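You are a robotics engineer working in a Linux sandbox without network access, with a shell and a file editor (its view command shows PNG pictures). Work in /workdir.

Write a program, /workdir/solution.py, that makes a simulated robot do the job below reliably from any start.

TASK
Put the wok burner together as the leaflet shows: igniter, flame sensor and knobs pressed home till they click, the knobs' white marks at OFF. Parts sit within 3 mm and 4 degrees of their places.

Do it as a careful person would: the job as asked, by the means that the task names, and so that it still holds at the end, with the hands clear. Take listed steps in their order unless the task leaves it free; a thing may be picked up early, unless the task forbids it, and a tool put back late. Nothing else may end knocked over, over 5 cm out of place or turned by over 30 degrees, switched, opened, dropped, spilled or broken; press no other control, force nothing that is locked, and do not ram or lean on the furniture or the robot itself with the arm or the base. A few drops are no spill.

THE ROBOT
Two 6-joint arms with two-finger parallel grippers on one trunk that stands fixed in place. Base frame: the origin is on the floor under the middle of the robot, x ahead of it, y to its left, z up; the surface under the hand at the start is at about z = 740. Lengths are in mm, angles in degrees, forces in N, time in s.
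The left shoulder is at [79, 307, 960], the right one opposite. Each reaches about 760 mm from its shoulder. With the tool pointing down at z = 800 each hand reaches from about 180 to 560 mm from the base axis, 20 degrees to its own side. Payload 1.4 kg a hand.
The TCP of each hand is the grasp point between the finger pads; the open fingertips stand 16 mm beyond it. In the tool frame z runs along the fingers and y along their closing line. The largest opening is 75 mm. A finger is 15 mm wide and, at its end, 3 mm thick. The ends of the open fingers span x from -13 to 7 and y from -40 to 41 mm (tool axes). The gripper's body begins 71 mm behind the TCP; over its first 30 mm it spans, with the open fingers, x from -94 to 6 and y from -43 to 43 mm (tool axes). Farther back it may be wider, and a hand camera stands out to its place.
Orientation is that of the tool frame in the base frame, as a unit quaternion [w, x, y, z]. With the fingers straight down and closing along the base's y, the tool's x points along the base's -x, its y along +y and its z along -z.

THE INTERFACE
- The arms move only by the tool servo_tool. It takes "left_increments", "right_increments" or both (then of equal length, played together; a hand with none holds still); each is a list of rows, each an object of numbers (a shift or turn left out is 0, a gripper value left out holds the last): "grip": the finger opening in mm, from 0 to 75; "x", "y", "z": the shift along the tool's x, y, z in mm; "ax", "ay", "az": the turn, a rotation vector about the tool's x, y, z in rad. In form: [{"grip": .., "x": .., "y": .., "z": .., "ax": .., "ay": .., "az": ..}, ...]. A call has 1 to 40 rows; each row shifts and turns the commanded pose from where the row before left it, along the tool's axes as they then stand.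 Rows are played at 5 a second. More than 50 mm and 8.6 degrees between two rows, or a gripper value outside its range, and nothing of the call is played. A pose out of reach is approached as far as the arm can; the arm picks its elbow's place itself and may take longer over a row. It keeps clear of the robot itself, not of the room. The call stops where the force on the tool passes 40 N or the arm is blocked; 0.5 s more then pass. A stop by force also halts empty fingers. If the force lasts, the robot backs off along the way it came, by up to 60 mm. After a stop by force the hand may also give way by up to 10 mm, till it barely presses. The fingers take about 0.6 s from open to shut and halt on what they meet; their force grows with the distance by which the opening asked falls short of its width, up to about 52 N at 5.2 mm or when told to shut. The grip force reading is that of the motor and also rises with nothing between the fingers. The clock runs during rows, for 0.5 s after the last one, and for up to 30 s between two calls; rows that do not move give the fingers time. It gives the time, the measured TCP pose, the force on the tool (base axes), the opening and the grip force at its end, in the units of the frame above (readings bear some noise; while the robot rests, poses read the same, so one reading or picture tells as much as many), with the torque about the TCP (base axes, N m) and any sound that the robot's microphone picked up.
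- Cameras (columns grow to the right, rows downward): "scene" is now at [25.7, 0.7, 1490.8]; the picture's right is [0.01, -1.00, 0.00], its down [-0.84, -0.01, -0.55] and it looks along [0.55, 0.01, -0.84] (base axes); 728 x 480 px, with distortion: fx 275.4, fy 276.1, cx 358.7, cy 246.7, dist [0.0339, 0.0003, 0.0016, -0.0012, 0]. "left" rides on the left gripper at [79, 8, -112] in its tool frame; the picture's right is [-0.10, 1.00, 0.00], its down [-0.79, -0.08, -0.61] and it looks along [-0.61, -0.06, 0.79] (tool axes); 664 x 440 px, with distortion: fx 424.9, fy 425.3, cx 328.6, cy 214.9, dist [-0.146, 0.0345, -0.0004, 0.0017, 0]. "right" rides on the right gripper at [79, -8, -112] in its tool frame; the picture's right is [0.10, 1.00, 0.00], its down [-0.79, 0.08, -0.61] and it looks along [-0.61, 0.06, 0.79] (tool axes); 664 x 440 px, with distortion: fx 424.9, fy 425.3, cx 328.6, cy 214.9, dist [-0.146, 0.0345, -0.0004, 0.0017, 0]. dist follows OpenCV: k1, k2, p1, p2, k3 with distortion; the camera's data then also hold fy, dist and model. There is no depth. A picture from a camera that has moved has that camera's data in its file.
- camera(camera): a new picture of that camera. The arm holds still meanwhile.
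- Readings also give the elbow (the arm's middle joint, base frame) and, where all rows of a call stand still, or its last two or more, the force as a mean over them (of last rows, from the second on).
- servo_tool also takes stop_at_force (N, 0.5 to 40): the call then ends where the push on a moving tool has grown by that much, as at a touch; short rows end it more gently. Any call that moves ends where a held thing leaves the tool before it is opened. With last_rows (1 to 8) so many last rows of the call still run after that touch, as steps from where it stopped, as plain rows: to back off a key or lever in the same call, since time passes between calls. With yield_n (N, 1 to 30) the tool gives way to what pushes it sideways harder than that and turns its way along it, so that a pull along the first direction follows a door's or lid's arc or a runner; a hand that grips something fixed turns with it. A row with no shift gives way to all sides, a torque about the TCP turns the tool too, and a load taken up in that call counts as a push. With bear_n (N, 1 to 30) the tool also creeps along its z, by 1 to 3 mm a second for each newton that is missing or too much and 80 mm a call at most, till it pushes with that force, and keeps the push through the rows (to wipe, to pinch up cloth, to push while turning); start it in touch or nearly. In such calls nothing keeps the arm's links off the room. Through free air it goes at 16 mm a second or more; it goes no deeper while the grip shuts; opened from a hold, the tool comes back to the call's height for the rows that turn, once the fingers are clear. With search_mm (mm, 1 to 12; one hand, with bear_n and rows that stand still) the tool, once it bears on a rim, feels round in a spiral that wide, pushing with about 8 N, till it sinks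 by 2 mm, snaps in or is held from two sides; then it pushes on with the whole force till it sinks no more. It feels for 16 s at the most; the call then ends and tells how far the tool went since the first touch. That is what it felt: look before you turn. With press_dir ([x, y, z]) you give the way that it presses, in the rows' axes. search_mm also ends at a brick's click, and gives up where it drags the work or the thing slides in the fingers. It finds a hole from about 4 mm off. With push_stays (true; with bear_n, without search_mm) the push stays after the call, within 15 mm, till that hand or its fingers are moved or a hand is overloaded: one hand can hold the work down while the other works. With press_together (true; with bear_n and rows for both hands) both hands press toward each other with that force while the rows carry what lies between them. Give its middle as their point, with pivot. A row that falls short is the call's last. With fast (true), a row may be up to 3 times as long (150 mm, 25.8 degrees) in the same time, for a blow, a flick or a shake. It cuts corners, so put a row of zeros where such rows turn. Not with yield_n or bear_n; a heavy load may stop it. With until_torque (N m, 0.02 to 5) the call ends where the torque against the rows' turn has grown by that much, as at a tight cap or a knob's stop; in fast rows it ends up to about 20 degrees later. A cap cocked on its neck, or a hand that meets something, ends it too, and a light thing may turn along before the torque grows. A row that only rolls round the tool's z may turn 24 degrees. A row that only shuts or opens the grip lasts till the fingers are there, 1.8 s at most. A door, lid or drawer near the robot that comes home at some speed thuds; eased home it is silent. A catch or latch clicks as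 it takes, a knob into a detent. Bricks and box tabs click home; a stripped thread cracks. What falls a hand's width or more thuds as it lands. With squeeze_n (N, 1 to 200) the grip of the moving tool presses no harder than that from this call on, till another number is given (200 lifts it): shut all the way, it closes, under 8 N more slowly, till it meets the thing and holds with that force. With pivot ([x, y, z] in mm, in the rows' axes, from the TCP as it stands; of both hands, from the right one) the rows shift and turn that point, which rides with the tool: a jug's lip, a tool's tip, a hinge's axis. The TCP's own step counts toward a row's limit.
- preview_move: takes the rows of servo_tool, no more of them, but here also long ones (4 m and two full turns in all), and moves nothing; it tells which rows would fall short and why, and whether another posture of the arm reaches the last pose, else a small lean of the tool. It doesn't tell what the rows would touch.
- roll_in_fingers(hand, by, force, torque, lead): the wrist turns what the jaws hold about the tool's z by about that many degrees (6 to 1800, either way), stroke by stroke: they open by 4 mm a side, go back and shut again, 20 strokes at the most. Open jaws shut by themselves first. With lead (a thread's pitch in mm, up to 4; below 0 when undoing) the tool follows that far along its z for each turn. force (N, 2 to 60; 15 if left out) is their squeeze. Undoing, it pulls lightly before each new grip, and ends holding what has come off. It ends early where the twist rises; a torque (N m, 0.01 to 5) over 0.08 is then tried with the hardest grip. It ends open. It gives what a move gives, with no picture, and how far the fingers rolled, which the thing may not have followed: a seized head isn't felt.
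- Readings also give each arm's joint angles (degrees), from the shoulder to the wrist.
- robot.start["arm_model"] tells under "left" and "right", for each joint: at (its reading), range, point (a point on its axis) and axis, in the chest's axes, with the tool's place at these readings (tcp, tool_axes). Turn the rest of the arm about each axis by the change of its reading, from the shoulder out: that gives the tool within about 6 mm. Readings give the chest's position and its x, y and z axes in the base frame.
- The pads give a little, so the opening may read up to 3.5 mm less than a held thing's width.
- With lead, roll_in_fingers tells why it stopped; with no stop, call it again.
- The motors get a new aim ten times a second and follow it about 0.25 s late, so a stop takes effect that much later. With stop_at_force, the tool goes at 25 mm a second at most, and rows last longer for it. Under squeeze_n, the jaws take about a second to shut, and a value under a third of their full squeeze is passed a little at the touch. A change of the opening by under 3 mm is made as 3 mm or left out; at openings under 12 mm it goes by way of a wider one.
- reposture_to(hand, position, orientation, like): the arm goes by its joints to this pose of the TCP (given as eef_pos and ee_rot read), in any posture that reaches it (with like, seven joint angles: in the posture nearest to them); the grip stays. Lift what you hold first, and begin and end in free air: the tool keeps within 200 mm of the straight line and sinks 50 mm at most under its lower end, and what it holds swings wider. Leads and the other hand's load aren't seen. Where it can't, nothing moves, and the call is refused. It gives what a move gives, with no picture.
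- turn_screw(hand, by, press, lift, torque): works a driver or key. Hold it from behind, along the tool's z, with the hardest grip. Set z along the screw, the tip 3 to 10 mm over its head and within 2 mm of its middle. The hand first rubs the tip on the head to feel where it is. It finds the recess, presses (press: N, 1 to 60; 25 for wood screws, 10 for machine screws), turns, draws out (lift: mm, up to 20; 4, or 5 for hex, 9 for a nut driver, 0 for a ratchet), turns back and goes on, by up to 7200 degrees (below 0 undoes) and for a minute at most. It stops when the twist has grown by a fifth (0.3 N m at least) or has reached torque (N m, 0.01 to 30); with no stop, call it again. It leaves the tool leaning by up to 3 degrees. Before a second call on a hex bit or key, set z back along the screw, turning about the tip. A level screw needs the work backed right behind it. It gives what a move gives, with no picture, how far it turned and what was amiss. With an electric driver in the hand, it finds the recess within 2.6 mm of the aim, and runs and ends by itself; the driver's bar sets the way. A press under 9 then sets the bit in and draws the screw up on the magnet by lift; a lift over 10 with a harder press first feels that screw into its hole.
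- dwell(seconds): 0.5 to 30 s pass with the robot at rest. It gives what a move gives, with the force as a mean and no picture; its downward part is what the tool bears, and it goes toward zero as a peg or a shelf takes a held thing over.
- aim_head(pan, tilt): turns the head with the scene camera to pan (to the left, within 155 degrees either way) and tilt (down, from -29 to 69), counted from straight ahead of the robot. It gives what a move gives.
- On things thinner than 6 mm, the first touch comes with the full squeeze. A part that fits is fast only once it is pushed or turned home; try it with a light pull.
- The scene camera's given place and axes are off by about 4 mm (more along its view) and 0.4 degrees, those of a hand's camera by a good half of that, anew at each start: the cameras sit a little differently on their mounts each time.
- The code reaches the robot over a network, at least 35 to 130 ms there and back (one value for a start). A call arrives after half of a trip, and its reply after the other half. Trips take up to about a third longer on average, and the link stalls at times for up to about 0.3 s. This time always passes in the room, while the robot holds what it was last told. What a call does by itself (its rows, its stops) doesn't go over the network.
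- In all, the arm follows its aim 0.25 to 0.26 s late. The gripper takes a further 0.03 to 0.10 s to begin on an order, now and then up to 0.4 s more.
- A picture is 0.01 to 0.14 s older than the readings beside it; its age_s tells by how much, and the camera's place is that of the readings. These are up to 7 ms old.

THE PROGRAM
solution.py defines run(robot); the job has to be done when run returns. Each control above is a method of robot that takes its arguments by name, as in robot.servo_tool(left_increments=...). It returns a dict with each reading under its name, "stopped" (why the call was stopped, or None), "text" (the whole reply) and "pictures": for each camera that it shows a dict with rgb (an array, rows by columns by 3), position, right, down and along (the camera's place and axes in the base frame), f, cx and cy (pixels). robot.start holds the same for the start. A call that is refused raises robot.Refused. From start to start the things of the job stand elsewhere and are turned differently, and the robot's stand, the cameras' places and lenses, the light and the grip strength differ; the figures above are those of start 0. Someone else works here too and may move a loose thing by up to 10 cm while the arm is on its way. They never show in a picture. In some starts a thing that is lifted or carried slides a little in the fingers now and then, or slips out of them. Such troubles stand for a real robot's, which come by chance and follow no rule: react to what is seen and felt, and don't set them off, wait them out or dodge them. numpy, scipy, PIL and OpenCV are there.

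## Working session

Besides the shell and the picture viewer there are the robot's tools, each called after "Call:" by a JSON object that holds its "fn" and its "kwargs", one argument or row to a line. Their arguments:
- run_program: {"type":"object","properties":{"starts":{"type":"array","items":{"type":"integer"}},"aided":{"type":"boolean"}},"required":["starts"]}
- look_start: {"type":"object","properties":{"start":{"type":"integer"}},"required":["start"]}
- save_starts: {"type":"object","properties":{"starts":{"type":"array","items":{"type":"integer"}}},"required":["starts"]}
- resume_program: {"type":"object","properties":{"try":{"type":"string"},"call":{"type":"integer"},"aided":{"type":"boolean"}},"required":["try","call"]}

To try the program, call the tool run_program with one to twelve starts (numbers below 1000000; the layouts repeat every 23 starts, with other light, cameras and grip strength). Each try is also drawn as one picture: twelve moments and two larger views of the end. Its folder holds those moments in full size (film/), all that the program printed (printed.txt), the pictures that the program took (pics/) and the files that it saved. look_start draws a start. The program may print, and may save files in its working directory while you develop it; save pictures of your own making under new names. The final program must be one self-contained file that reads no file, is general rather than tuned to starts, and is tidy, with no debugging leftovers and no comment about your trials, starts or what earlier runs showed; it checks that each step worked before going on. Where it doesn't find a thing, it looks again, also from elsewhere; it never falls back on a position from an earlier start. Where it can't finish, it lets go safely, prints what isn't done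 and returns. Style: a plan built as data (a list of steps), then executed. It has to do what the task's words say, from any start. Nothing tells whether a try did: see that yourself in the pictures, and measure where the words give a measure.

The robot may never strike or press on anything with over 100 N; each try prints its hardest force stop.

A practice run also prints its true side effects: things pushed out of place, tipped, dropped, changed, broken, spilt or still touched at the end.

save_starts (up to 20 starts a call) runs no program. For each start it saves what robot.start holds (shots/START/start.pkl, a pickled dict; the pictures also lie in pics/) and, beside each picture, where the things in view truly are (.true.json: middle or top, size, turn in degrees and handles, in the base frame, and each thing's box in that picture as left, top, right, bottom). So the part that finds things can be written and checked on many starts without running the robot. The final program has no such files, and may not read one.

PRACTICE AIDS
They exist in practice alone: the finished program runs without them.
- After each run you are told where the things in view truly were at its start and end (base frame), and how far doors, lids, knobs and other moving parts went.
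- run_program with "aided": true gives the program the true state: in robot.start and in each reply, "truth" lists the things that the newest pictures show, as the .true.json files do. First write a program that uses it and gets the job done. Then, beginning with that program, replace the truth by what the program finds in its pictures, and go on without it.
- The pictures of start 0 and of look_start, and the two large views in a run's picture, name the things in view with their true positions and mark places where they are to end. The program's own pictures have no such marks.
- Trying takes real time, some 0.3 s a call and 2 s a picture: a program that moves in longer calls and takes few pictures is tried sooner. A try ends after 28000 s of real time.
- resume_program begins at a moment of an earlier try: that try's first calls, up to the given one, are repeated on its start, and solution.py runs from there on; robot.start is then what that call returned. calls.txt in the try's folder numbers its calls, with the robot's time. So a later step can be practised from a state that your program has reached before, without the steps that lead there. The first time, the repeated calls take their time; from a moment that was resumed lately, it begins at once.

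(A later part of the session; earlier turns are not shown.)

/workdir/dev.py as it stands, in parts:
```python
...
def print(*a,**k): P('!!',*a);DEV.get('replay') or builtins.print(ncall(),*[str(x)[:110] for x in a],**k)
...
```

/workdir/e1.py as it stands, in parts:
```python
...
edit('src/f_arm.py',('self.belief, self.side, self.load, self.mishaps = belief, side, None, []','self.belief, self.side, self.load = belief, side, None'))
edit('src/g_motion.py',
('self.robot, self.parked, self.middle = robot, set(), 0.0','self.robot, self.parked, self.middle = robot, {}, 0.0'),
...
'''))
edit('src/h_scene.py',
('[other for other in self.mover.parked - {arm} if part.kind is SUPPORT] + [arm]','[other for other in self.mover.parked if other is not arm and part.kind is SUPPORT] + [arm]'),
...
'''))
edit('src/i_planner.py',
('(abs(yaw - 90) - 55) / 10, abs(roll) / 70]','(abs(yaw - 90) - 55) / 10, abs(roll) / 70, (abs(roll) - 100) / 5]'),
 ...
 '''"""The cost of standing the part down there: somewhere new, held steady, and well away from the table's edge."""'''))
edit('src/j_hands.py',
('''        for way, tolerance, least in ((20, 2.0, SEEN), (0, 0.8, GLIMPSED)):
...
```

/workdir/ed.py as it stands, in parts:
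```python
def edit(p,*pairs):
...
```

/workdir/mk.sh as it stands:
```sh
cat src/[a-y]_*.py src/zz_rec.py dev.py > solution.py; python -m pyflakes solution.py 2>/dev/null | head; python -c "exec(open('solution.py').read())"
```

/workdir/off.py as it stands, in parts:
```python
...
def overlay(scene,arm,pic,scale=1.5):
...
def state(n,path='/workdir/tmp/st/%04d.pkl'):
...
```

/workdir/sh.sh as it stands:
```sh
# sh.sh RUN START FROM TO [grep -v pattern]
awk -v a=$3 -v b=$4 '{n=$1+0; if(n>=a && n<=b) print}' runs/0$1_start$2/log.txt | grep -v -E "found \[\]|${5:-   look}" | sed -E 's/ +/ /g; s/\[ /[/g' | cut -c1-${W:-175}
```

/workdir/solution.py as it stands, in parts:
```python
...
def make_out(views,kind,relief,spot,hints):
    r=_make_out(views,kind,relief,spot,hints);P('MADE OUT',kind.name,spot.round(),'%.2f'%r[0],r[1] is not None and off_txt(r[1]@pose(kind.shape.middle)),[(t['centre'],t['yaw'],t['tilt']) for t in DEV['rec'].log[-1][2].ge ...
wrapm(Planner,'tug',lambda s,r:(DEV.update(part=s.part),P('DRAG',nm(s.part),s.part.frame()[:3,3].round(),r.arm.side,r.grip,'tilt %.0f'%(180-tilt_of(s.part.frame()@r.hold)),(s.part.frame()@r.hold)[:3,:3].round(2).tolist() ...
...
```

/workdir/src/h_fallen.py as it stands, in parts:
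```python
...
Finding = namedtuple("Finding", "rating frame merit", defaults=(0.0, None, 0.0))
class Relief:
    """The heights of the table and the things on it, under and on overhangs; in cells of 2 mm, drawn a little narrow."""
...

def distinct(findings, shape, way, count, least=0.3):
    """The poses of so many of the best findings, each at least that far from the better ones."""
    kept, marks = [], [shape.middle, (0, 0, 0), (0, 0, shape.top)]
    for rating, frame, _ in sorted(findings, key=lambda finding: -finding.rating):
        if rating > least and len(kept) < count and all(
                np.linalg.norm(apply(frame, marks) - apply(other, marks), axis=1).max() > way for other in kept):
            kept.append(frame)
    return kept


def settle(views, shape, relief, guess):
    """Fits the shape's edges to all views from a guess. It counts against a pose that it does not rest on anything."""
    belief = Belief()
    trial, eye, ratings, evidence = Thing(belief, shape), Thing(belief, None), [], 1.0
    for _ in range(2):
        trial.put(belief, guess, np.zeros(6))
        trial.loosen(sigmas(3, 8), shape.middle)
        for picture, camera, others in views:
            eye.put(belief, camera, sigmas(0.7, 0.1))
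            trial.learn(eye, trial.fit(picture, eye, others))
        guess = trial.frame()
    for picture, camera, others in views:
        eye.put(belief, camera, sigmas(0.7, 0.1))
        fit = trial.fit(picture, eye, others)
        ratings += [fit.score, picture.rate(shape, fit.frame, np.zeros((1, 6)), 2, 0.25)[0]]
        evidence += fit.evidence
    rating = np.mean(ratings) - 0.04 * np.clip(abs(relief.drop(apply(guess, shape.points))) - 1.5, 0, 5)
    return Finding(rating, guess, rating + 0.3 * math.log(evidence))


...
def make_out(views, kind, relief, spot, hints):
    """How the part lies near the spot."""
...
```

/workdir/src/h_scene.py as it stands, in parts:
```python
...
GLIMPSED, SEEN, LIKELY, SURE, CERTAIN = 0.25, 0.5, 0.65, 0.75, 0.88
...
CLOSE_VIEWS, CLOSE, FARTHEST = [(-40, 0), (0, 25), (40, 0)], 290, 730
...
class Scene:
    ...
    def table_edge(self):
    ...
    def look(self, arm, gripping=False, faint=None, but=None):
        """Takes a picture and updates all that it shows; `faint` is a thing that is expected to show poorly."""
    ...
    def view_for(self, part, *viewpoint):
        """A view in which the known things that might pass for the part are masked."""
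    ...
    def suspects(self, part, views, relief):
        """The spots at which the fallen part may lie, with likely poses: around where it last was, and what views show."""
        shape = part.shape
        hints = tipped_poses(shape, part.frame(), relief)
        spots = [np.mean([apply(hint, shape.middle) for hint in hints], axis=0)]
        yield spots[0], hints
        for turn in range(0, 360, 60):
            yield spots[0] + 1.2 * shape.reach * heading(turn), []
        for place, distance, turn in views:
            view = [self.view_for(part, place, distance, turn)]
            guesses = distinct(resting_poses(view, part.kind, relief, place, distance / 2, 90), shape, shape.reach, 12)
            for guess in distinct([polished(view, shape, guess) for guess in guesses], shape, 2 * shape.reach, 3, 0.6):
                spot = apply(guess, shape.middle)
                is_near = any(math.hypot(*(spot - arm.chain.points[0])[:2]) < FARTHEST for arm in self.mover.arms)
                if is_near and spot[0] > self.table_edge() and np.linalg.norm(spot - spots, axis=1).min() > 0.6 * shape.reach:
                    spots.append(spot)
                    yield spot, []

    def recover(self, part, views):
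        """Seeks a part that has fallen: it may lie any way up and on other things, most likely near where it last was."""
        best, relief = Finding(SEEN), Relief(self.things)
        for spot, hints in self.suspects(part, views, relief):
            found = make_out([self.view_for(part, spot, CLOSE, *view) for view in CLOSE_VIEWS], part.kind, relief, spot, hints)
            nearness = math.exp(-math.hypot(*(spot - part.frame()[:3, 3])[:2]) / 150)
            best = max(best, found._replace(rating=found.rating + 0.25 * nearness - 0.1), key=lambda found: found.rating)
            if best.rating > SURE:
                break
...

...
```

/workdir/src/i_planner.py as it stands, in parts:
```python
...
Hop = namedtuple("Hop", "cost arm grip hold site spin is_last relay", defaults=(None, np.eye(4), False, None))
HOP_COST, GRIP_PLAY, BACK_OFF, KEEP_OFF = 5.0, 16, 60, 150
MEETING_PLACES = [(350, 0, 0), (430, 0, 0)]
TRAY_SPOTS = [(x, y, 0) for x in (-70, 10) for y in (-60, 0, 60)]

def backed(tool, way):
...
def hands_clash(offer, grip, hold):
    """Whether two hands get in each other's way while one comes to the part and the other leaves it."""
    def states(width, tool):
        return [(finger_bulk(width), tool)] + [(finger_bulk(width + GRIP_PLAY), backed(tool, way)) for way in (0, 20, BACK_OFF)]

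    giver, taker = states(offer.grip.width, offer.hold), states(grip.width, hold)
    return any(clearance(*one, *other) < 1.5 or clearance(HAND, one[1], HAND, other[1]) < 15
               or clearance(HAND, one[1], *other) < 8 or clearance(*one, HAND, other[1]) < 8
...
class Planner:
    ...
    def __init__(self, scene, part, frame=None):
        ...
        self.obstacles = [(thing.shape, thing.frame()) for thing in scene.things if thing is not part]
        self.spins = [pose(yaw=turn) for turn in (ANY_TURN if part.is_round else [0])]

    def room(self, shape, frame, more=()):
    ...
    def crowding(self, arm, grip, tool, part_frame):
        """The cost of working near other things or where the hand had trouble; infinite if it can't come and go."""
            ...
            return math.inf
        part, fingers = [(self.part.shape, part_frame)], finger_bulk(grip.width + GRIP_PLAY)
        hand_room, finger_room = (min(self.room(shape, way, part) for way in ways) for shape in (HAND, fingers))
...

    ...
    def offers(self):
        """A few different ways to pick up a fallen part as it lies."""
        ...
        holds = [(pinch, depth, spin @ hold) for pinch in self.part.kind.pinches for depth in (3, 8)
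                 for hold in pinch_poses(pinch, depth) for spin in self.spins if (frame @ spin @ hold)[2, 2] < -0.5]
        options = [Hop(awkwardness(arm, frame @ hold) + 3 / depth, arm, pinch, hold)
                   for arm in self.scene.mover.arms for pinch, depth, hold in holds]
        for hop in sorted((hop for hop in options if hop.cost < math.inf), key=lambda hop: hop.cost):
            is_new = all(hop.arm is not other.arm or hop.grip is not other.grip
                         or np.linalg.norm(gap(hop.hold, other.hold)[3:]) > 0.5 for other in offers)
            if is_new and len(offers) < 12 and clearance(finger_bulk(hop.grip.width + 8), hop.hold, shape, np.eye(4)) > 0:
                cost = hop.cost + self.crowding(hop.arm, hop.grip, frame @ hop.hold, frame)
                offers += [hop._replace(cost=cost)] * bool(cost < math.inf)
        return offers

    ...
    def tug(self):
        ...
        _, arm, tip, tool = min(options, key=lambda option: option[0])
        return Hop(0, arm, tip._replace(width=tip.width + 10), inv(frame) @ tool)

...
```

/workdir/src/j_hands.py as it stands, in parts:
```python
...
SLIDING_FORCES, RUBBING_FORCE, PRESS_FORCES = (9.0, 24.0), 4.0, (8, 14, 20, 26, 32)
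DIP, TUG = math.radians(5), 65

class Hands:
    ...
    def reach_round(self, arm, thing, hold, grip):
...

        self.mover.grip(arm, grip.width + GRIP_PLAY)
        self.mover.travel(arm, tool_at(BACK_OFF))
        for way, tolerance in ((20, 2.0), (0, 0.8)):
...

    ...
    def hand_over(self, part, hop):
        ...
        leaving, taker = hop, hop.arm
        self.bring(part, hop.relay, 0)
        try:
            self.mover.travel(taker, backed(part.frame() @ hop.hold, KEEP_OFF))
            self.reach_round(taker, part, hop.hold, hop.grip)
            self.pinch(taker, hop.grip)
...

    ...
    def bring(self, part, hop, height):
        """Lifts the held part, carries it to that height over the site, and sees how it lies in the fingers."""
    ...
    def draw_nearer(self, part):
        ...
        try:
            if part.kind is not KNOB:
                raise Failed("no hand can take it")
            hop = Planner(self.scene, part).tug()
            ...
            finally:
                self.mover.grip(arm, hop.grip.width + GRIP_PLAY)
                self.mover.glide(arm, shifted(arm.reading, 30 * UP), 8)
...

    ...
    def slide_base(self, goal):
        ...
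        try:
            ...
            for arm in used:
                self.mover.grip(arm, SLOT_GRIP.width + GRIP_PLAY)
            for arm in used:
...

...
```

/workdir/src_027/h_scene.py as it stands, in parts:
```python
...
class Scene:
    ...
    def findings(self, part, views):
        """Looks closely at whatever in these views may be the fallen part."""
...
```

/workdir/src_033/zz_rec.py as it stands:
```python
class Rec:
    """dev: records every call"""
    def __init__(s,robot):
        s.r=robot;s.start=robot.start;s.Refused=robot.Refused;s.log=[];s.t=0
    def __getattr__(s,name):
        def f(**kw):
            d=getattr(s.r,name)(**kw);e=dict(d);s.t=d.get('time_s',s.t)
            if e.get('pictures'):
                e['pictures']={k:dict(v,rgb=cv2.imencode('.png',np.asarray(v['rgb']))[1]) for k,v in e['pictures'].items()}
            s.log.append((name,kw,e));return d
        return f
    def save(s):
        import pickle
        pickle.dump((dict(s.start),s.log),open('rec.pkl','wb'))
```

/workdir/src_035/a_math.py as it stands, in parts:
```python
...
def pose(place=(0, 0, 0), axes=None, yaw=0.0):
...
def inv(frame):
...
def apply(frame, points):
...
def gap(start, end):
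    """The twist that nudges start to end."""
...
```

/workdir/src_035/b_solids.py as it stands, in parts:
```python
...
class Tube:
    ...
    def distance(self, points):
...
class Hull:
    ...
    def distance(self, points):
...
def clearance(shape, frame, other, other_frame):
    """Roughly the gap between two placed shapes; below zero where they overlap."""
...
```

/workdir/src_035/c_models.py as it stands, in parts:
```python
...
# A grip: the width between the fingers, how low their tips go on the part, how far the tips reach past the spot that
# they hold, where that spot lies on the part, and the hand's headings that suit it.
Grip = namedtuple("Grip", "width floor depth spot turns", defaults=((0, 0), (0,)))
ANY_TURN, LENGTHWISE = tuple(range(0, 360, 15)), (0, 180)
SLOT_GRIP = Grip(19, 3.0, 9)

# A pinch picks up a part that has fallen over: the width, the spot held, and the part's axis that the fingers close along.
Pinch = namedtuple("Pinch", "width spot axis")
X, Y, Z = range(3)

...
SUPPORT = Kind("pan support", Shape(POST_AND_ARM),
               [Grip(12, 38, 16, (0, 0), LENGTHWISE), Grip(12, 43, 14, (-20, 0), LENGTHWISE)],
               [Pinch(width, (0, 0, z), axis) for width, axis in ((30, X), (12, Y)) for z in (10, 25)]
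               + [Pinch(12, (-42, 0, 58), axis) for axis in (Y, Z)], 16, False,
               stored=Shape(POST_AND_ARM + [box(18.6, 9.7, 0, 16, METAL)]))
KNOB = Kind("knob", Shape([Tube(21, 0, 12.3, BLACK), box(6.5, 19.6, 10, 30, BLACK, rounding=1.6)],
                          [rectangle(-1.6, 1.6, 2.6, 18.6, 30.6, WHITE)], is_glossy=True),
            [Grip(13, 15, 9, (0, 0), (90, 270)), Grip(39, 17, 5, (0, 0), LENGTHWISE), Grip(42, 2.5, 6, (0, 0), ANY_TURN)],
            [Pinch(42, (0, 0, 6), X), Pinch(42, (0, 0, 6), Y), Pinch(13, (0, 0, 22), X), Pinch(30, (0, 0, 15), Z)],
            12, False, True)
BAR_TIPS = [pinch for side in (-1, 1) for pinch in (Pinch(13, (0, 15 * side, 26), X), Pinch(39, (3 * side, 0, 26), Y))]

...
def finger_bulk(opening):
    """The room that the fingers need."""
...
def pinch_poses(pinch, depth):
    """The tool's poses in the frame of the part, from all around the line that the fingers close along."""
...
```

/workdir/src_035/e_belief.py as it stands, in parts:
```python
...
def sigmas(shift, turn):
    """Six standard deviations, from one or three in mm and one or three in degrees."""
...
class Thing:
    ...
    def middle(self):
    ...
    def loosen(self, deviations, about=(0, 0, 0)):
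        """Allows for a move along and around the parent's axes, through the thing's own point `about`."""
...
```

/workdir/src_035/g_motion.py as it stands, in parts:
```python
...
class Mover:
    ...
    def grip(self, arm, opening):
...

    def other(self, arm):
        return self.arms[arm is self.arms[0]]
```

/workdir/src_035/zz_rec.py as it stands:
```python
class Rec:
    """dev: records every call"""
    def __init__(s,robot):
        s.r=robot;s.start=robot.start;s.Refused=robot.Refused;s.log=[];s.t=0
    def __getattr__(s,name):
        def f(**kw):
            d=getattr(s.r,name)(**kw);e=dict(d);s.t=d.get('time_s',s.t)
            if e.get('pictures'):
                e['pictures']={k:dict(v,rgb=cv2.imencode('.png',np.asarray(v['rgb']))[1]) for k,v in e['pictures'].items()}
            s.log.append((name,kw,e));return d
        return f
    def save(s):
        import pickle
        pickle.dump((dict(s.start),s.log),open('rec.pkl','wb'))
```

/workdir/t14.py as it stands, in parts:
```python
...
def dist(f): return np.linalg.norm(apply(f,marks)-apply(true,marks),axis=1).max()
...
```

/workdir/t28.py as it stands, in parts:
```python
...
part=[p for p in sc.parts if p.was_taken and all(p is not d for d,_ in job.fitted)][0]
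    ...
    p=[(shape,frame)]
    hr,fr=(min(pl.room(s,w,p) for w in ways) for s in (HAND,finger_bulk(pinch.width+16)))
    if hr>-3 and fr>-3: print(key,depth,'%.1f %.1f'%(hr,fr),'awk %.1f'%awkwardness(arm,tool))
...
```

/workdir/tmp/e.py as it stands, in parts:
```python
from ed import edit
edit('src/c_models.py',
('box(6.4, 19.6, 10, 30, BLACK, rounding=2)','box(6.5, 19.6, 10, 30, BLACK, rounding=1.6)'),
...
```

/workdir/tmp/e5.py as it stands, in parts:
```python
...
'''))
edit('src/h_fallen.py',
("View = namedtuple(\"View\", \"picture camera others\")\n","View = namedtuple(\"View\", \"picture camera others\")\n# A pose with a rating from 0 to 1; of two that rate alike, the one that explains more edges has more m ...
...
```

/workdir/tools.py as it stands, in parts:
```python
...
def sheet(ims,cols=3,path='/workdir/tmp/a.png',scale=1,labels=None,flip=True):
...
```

View /workdir/tmp/a.png

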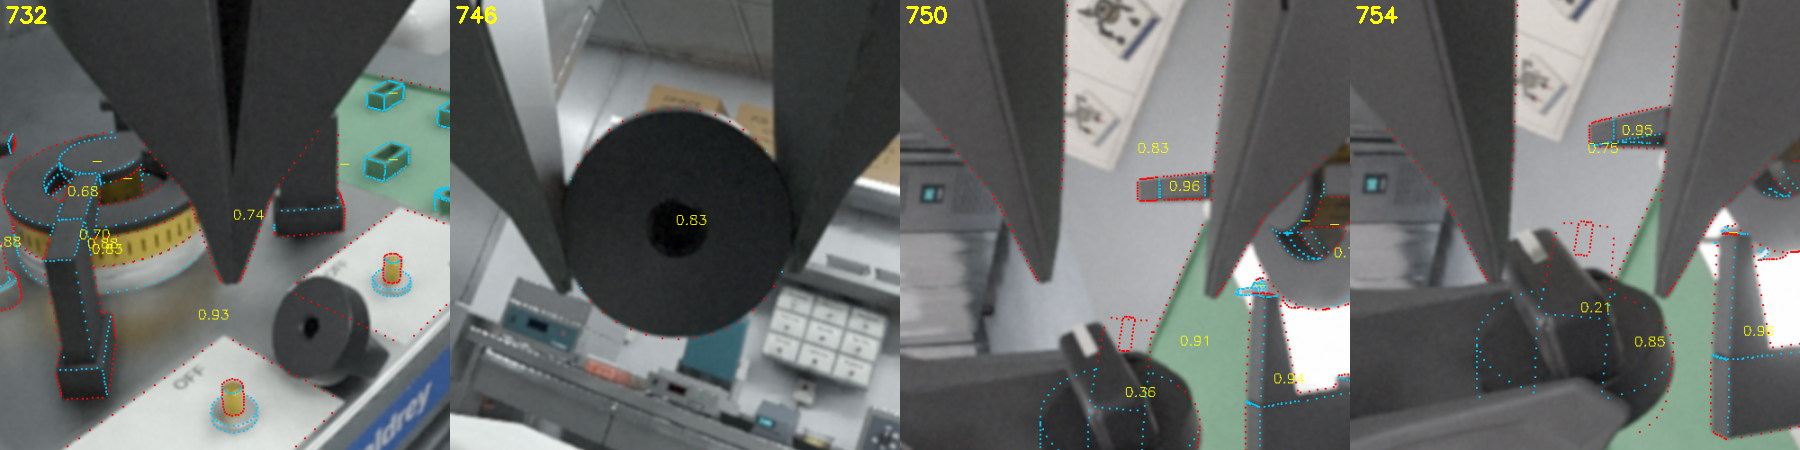

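```bash
cd /workdir && grep -n "GRIP_PLAY" src/*.py | cut -c1-170; cat > /tmp/e4.py <<'E'
from ed import edit
import re
edit('src/c_models.py',
('''# they hold, where that spot lies on the part, and the hand's headings that suit it.
Grip = namedtuple("Grip", "width floor depth spot turns", defaults=((0, 0), (0,)))
''','''# they hold, where that spot lies on the part, the hand's headings that suit it, and how much wider the fingers open.
Grip = namedtuple("Grip", "width floor depth spot turns play", defaults=((0, 0), (0,), 16))
'''),
('''# A pinch picks up a part that has fallen over: the width, the spot held, and the part's axis that the fingers close along.
Pinch = namedtuple("Pinch", "width spot axis")
''','''# A pinch picks up a part that has fallen over: the width, the spot held, the part's axis that the fingers close along,
# whether it fits at any turn of the part, and how much wider the fingers open.
Pinch = namedtuple("Pinch", "width spot axis is_round play", defaults=(False, 16))
'''),
('''            [Pinch(42, (0, 0, 6), X), Pinch(42, (0, 0, 6), Y), Pinch(13, (0, 0, 22), X), Pinch(30, (0, 0, 15), Z)],
''','''            [Pinch(42, (0, 0, 6), X, True), Pinch(30, (0, 0, 15), Z), *(Pinch(13, (0, y, 24), X) for y in (-12, 0, 12))],
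'''),
('''BAR_TIPS = [pinch for side in (-1, 1) for pinch in (Pinch(13, (0, 15 * side, 26), X), Pinch(39, (3 * side, 0, 26), Y))]''',
'''BAR_TIPS = [Pinch(width, (x * side, y * side, 26), axis, play=26)
            for side in (-1, 1) for width, x, y, axis in ((13, 0, 15, X), (39, 3, 0, Y))]'''))
edit('src/i_planner.py',
('HOP_COST, GRIP_PLAY, BACK_OFF, KEEP_OFF = 5.0, 16, 60, 150','HOP_COST, LEAST_PLAY, BACK_OFF, KEEP_OFF = 5.0, 8, 60, 150'),
('''    def states(width, tool):
        return [(finger_bulk(width), tool)] + [(finger_bulk(width + GRIP_PLAY), backed(tool, way)) for way in (0, 20, BACK_OFF)]

    giver, taker = states(offer.grip.width, offer.hold), states(grip.width, hold)
''','''    def states(its, tool):
        opened = finger_bulk(its.width + its.play)
        return [(finger_bulk(its.width), tool)] + [(opened, backed(tool, way)) for way in (0, 20, BACK_OFF)]

    giver, taker = states(offer.grip, offer.hold), states(grip, hold)
'''),
('finger_bulk(grip.width + GRIP_PLAY)','finger_bulk(grip.width + grip.play)'),
('''                 for hold in pinch_poses(pinch, depth) for spin in self.spins if (frame @ spin @ hold)[2, 2] < -0.5]
''','''                 for hold in pinch_poses(pinch, depth) for spin in (ANY_SPIN if pinch.is_round else self.spins)
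                 if (frame @ spin @ hold)[2, 2] < -0.5]
'''),
('''            is_new = all(hop.arm is not other.arm or hop.grip is not other.grip
''','''            is_new = all(hop.arm is not other.arm or hop.grip.spot != other.grip.spot
'''),
(('            if is_new and len(offers) < 12','        return offers'),'''            fits = is_new and len(offers) < 12 and clearance(finger_bulk(hop.grip.width + LEAST_PLAY), hop.hold, shape, np.eye(4)) > 0
            for pinch, more in [(hop.grip, 0), (hop.grip._replace(play=LEAST_PLAY), 3)] * bool(fits):
                cost = hop.cost + more + self.crowding(hop.arm, pinch, frame @ hop.hold, frame)
                if cost < math.inf:
                    offers.append(hop._replace(cost=cost, grip=pinch))
                    break
'''),
('''        self.spins = [pose(yaw=turn) for turn in (ANY_TURN if part.is_round else [0])]
''','''        self.spins = ANY_SPIN if part.is_round else ANY_SPIN[:1]
'''),
('''TRAY_SPOTS = ''','''ANY_SPIN = [pose(yaw=turn) for turn in ANY_TURN]
TRAY_SPOTS = '''),
('''        return Hop(0, arm, tip._replace(width=tip.width + 10), inv(frame) @ tool)''','''        return Hop(0, arm, tip, inv(frame) @ tool)'''))
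edit('src/j_hands.py',
('self.mover.grip(arm, grip.width + GRIP_PLAY)\n        self.mover.travel','self.mover.grip(arm, grip.width + grip.play)\n        self.mover.travel'),
('self.mover.grip(arm, grip.width + GRIP_PLAY)\n        self.mover.glide','self.mover.grip(arm, grip.width + grip.play)\n        self.mover.glide'),
('hop.grip.width + GRIP_PLAY','hop.grip.width + hop.grip.play'),
('SLOT_GRIP.width + GRIP_PLAY','SLOT_GRIP.width + SLOT_GRIP.play'),
('''            if part.kind is not KNOB:
                raise''','''            if part.kind is not KNOB or self.mover.distance(part.middle()) < FAR:
                raise'''),
('DIP, TUG = math.radians(5), 65','DIP, FAR, TUG = math.radians(5), 550, 65'),
('''        self.bring(part, hop.relay, 0)
''','''        self.bring(part, hop.relay, 0)
        if part.kind is not SUPPORT:  # the hand that holds a small part sees little of how it is turned
            part.loosen(sigmas(1.5, 10), part.shape.middle)
'''))
edit('src/g_motion.py',
('''    def other(self, arm):''','''    def distance(self, place):
        """How far a place is from the foot of the nearer arm."""
        return min(math.dist(place[:2], arm.chain.points[0, :2]) for arm in self.arms)

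    def other(self, arm):'''))
edit('src/h_scene.py',
('''                is_near = any(math.hypot(*(spot - arm.chain.points[0])[:2]) < FARTHEST for arm in self.mover.arms)
                if is_near and spot[0] > self.table_edge() and np.linalg.norm(spot - spots, axis=1).min() > 0.6 * shape.reach:
''','''                is_near = self.mover.distance(spot) < FARTHEST and spot[0] > self.table_edge()
                if is_near and np.linalg.norm(spot - spots, axis=1).min() > 0.6 * shape.reach:
'''),
(('        best, relief = Finding(SEEN), Relief(self.things)','            if best.rating > SURE:'),'''        best, relief, findings = Finding(SEEN), Relief(self.things), []
        for spot, hints in self.suspects(part, views, relief):
            found = make_out([self.view_for(part, spot, CLOSE, *view) for view in CLOSE_VIEWS], part.kind, relief, spot, hints)
            if found.frame is None:
                continue
            nearness = math.exp(-math.dist(spot[:2], part.middle()[:2]) / 150)
            is_seen_again = any(are_alike(part.shape, found.frame, other.frame, 6) for other in findings)
            findings.append(found._replace(rating=found.rating + 0.25 * nearness + 0.1 * is_seen_again - 0.1))
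            best = max(best, findings[-1], key=lambda found: found.rating)
'''))
edit('src/h_fallen.py',
(('def distinct(','def settle('),'''def are_alike(shape, frame, other, way):
    marks = [shape.middle, (0, 0, 0), (0, 0, shape.top)]
    return np.linalg.norm(apply(frame, marks) - apply(other, marks), axis=1).max() <= way


def distinct(findings, shape, way, count, least=0.3):
    """The poses of so many of the best findings, each at least that far from the better ones."""
    kept = []
    for rating, frame, _ in sorted(findings, key=lambda finding: -finding.rating):
        if rating > least and len(kept) < count and not any(are_alike(shape, frame, other, way) for other in kept):
            kept.append(frame)
    return kept


'''))
E
PYTHONPATH=. python /tmp/e4.py; grep -n GRIP_PLAY src/*.py dev.py; sed -i 's/pinch.width+16/pinch.width+8/' t28.py; python t28.py 37 128 500 "(348.9,-82.2,828.3)" 2>&1 | tail -6 | cut -c1-400
```

```text
src/i_planner.py:8:HOP_COST, GRIP_PLAY, BACK_OFF, KEEP_OFF = 5.0, 16, 60, 150
src/i_planner.py:36:        return [(finger_bulk(width), tool)] + [(finger_bulk(width + GRIP_PLAY), backed(tool, way)) for way in (0, 20, BACK_OFF)]
src/i_planner.py:62:        part, fingers = [(self.part.shape, part_frame)], finger_bulk(grip.width + GRIP_PLAY)
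src/j_hands.py:19:        self.mover.grip(arm, grip.width + GRIP_PLAY)
src/j_hands.py:187:        self.mover.grip(arm, grip.width + GRIP_PLAY)
src/j_hands.py:212:                self.mover.grip(arm, hop.grip.width + GRIP_PLAY)
src/j_hands.py:266:                self.mover.grip(arm, SLOT_GRIP.width + GRIP_PLAY)
left Pinch(width=42, spot=(0, 0, 6), axis=0, is_round=True, play=16) 94 [404. 348. 766.] True
left Pinch(width=42, spot=(0, 0, 6), axis=0, is_round=True, play=16) 94 [407. 258. 766.] True
right Pinch(width=42, spot=(0, 0, 6), axis=0, is_round=True, play=16) 94 [ 393. -314.  766.] True
right Pinch(width=42, spot=(0, 0, 6), axis=0, is_round=True, play=16) 94 [ 391. -299.  766.] True
right Pinch(width=42, spot=(0, 0, 6), axis=0, is_round=True, play=16) 94 [ 388. -381.  766.] True
right Pinch(width=42, spot=(0, 0, 6), axis=0, is_round=True, play=16) 94 [ 394. -247.  766.] True
```

```bash
cd /workdir && cat > t31.py <<'E'
import off
from off import *
ims=[]
for s in (10,15):
  for n in (750,754):
    sc,arm,gr=off.state(n);part=sc.mover.other(arm).load
    part.loosen(sigmas(1.5,s),part.shape.middle);f0=part.frame()
    pic=sc.look(arm,faint=part if n==754 else None);print(s,n,part.score,gap(f0,part.frame())*[1,1,1,57,57,57])
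    ims.append(overlay(sc,arm,pic,2)[330:830,420:920])
sheet(ims,4,flip=False,scale=0.8)
E
python t31.py
```

```text
10 750 0.8383176501912042 [  0.77   0.24  -2.5   -5.76 -26.87  10.16]
10 754 0.8994943615984653 [  0.69   0.11  -2.46  -7.59 -25.91   9.34]
15 750 0.8382638112573944 [  0.87   0.33  -2.57  -5.72 -27.2    9.93]
15 754 0.6750816493058442 [ -1.46   0.14  -2.05  -1.37 -23.58  18.58]
```

View /workdir/tmp/a.png

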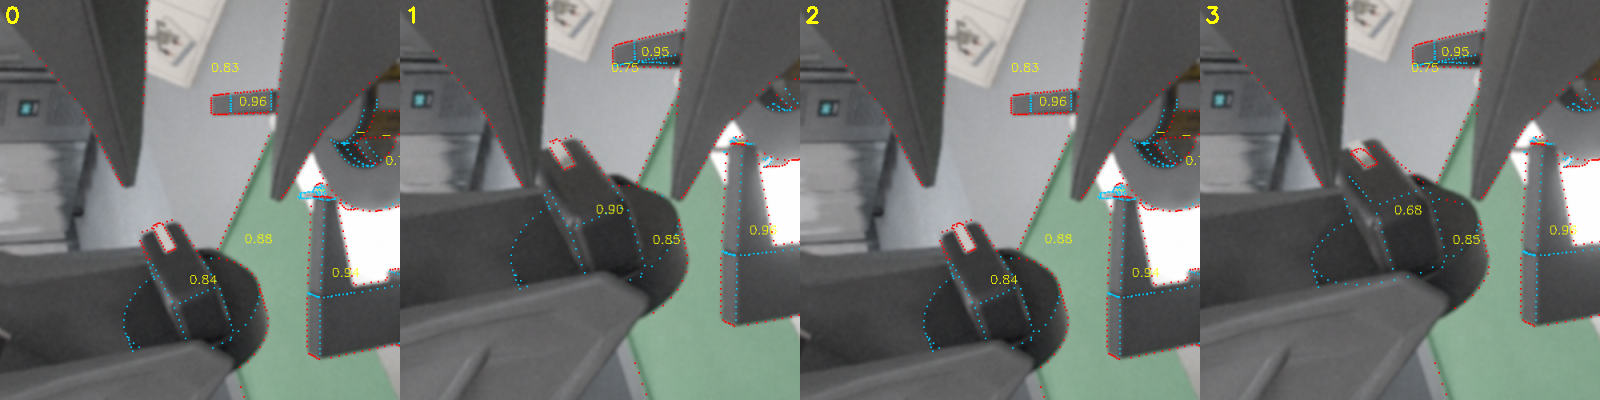

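```bash
cd /workdir && sed -i 's/python -m pyflakes solution.py 2>\/dev\/null | head; //' mk.sh && python mkres.py runs/037_start128/job_0487.pkl; sed -n '486,488p' runs/037_start128/calls.txt
```

```text
486 904.3 s servo_tool
487 909.3 s servo_tool
488 914.1 s servo_tool
```

Call:
{"fn": "resume_program", "kwargs": {
  "try": "037_start128",
  "call": 487,
  "aided": true
}}

```text
start 128: the program ran to its end; ended at 1419 s after 265 calls; force stops 0; side effects: none; picture: runs/038_start128/film.png
truly, at the start (base frame, mm): wok burner base middle [595.0, 7.0, 783.0], turned -89.0 degrees; burner body middle [542.0, 242.0, 762.0], turned -96.0 degrees; outer crown middle [383.0, 258.0, 752.0], turned -96.0 degrees; outer cap ring middle [474.0, 373.0, 750.0], turned -96.0 degrees; inner crown middle [585.0, 374.0, 758.0], turned -96.0 degrees; inner cap middle [361.0, 396.0, 751.0], turned -96.0 degrees; pan support middle [410.0, -248.0, 777.0], turned -90.0 degrees; pan support middle [410.0, -368.0, 777.0], turned -90.0 degrees; pan support middle [485.0, -248.0, 777.0], turned -90.0 degrees; pan support middle [485.0, -368.0, 777.0], turned -90.0 degrees; igniter pin middle [340.0, -245.0, 765.0], turned -90.0 degrees; flame sensor middle [340.0, -345.0, 765.0], turned -90.0 degrees; gas knob middle [580.0, -232.0, 759.0], turned -89.0 degrees; gas knob middle [581.0, -376.0, 759.0], turned 51.0 degrees; burner parts tray middle [463.0, 306.0, 745.0], turned -96.0 degrees; burner parts tray middle [445.0, -305.0, 750.0], turned -90.0 degrees
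truly, at the end (base frame, mm): wok burner base middle [599.0, 8.0, 783.0], turned -89.0 degrees; burner body middle [629.0, 9.0, 828.0], turned -140.0 degrees; outer crown middle [628.0, 9.0, 834.0], turned -126.0 degrees; outer cap ring middle [627.0, 9.0, 842.0], turned -107.0 degrees; inner crown middle [628.0, 10.0, 840.0], turned -170.0 degrees; inner cap middle [628.0, 10.0, 854.0], turned -139.0 degrees; pan support middle [569.0, 66.0, 843.0], turned 135.0 degrees; pan support middle [688.0, -49.0, 843.0], turned -43.0 degrees; pan support middle [571.0, -51.0, 843.0], turned -133.0 degrees; pan support middle [686.0, 68.0, 843.0], turned 45.0 degrees; igniter pin middle [628.0, 81.0, 831.0], turned -75.0 degrees; flame sensor middle [631.0, -63.0, 831.0], turned -29.0 degrees; gas knob middle [488.0, 61.0, 829.0], turned -89.0 degrees; gas knob middle [490.0, -49.0, 829.0], turned -89.0 degrees; burner parts tray middle [445.0, -305.0, 750.0], turned -90.0 degrees; burner parts tray middle [463.0, 306.0, 745.0], turned -96.0 degrees
601 Trying to fit the knob: the hand is held up.
751 The burner is put together.
```

```bash
cd /workdir; W=150 bash sh.sh 38 128 487 690 "look" | grep -E "DROP|MADE|TAKE|HAND|!!|released|DRAG|held|handed" | sed -E 's/MADE OUT//; s/Trying to fit the//'; bash mk.sh; cat x_stress.py >> solution.py; rm -rf src_038; cp -r src src_038
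```

```text
493 922  knob [319. -48. 830.] 0.68 [349.1 -82. 828.1] tilt 94.7 yaw -129.5 [([341.0, -80.0, 830.0], -115.0, 94)]
493 922 TAKE knoob [335. -77. 829.] left w 42 lean 105 stop [-3. -77. 213.] cost 5
512 980 held: opening 40.1 vs plan [1.3 -0.2 0.3] tilt 0.9 yaw 0.6
512 980 HANDOVER to right lean 30 at [349.9 0.3 953.6] tilt 37.7 yaw -103.5 cost 26
534 1016 released [-2.6 1.5 -4.5] tilt 7.7 yaw -10.1 TRUE [346 -3 961] y-140 t37
601 1122 released [-3.5 9. -7.2] tilt 4.9 yaw 3.1 TRUE [338 -71 830] y-124 t94
601 1122 !!  knob: the hand is held up.
603 1130 TAKE knoob [331. -65. 833.] left w 42 lean 135 stop [-1. 3. 212.] cost 7
616 1171 held: opening 41.3 vs plan [-1.2 -0.5 -0.3] tilt 0.6 yaw -0.1
616 1171 HANDOVER to right lean 30 at [430.3 -0.1 953. ] tilt 74.2 yaw -124.0 cost 30
635 1204 released [-2.5 -0. 0.8] tilt 2.8 yaw -33.3 TRUE [429 -11 959] y-147 t73
637 1209 handed: opening 13.1 vs plan [0.2 -1.1 1. ] tilt 1.2 yaw -0.4
655 1233 released [0. 2.5 1.2] tilt 0.4 yaw 0.4 TRUE [451 111 825] y-59 t0
663 1254  knob [453. 117. 831.] 0.84 [459.5 108.4 825.6] tilt 1.0 yaw -57.4 [([449.0, 73.0, 831.0], -75.0, 0), ([451.0, 111.0, 825.0], -59.0, 
663 1254 TAKE knoob [459. 109. 810.] left w 13 lean 0 last [55. -110. 74.] cost 10
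673 1296 held: opening 13.3 vs plan [-0. -0.2 -1. ] tilt 0.8 yaw 0.5
```

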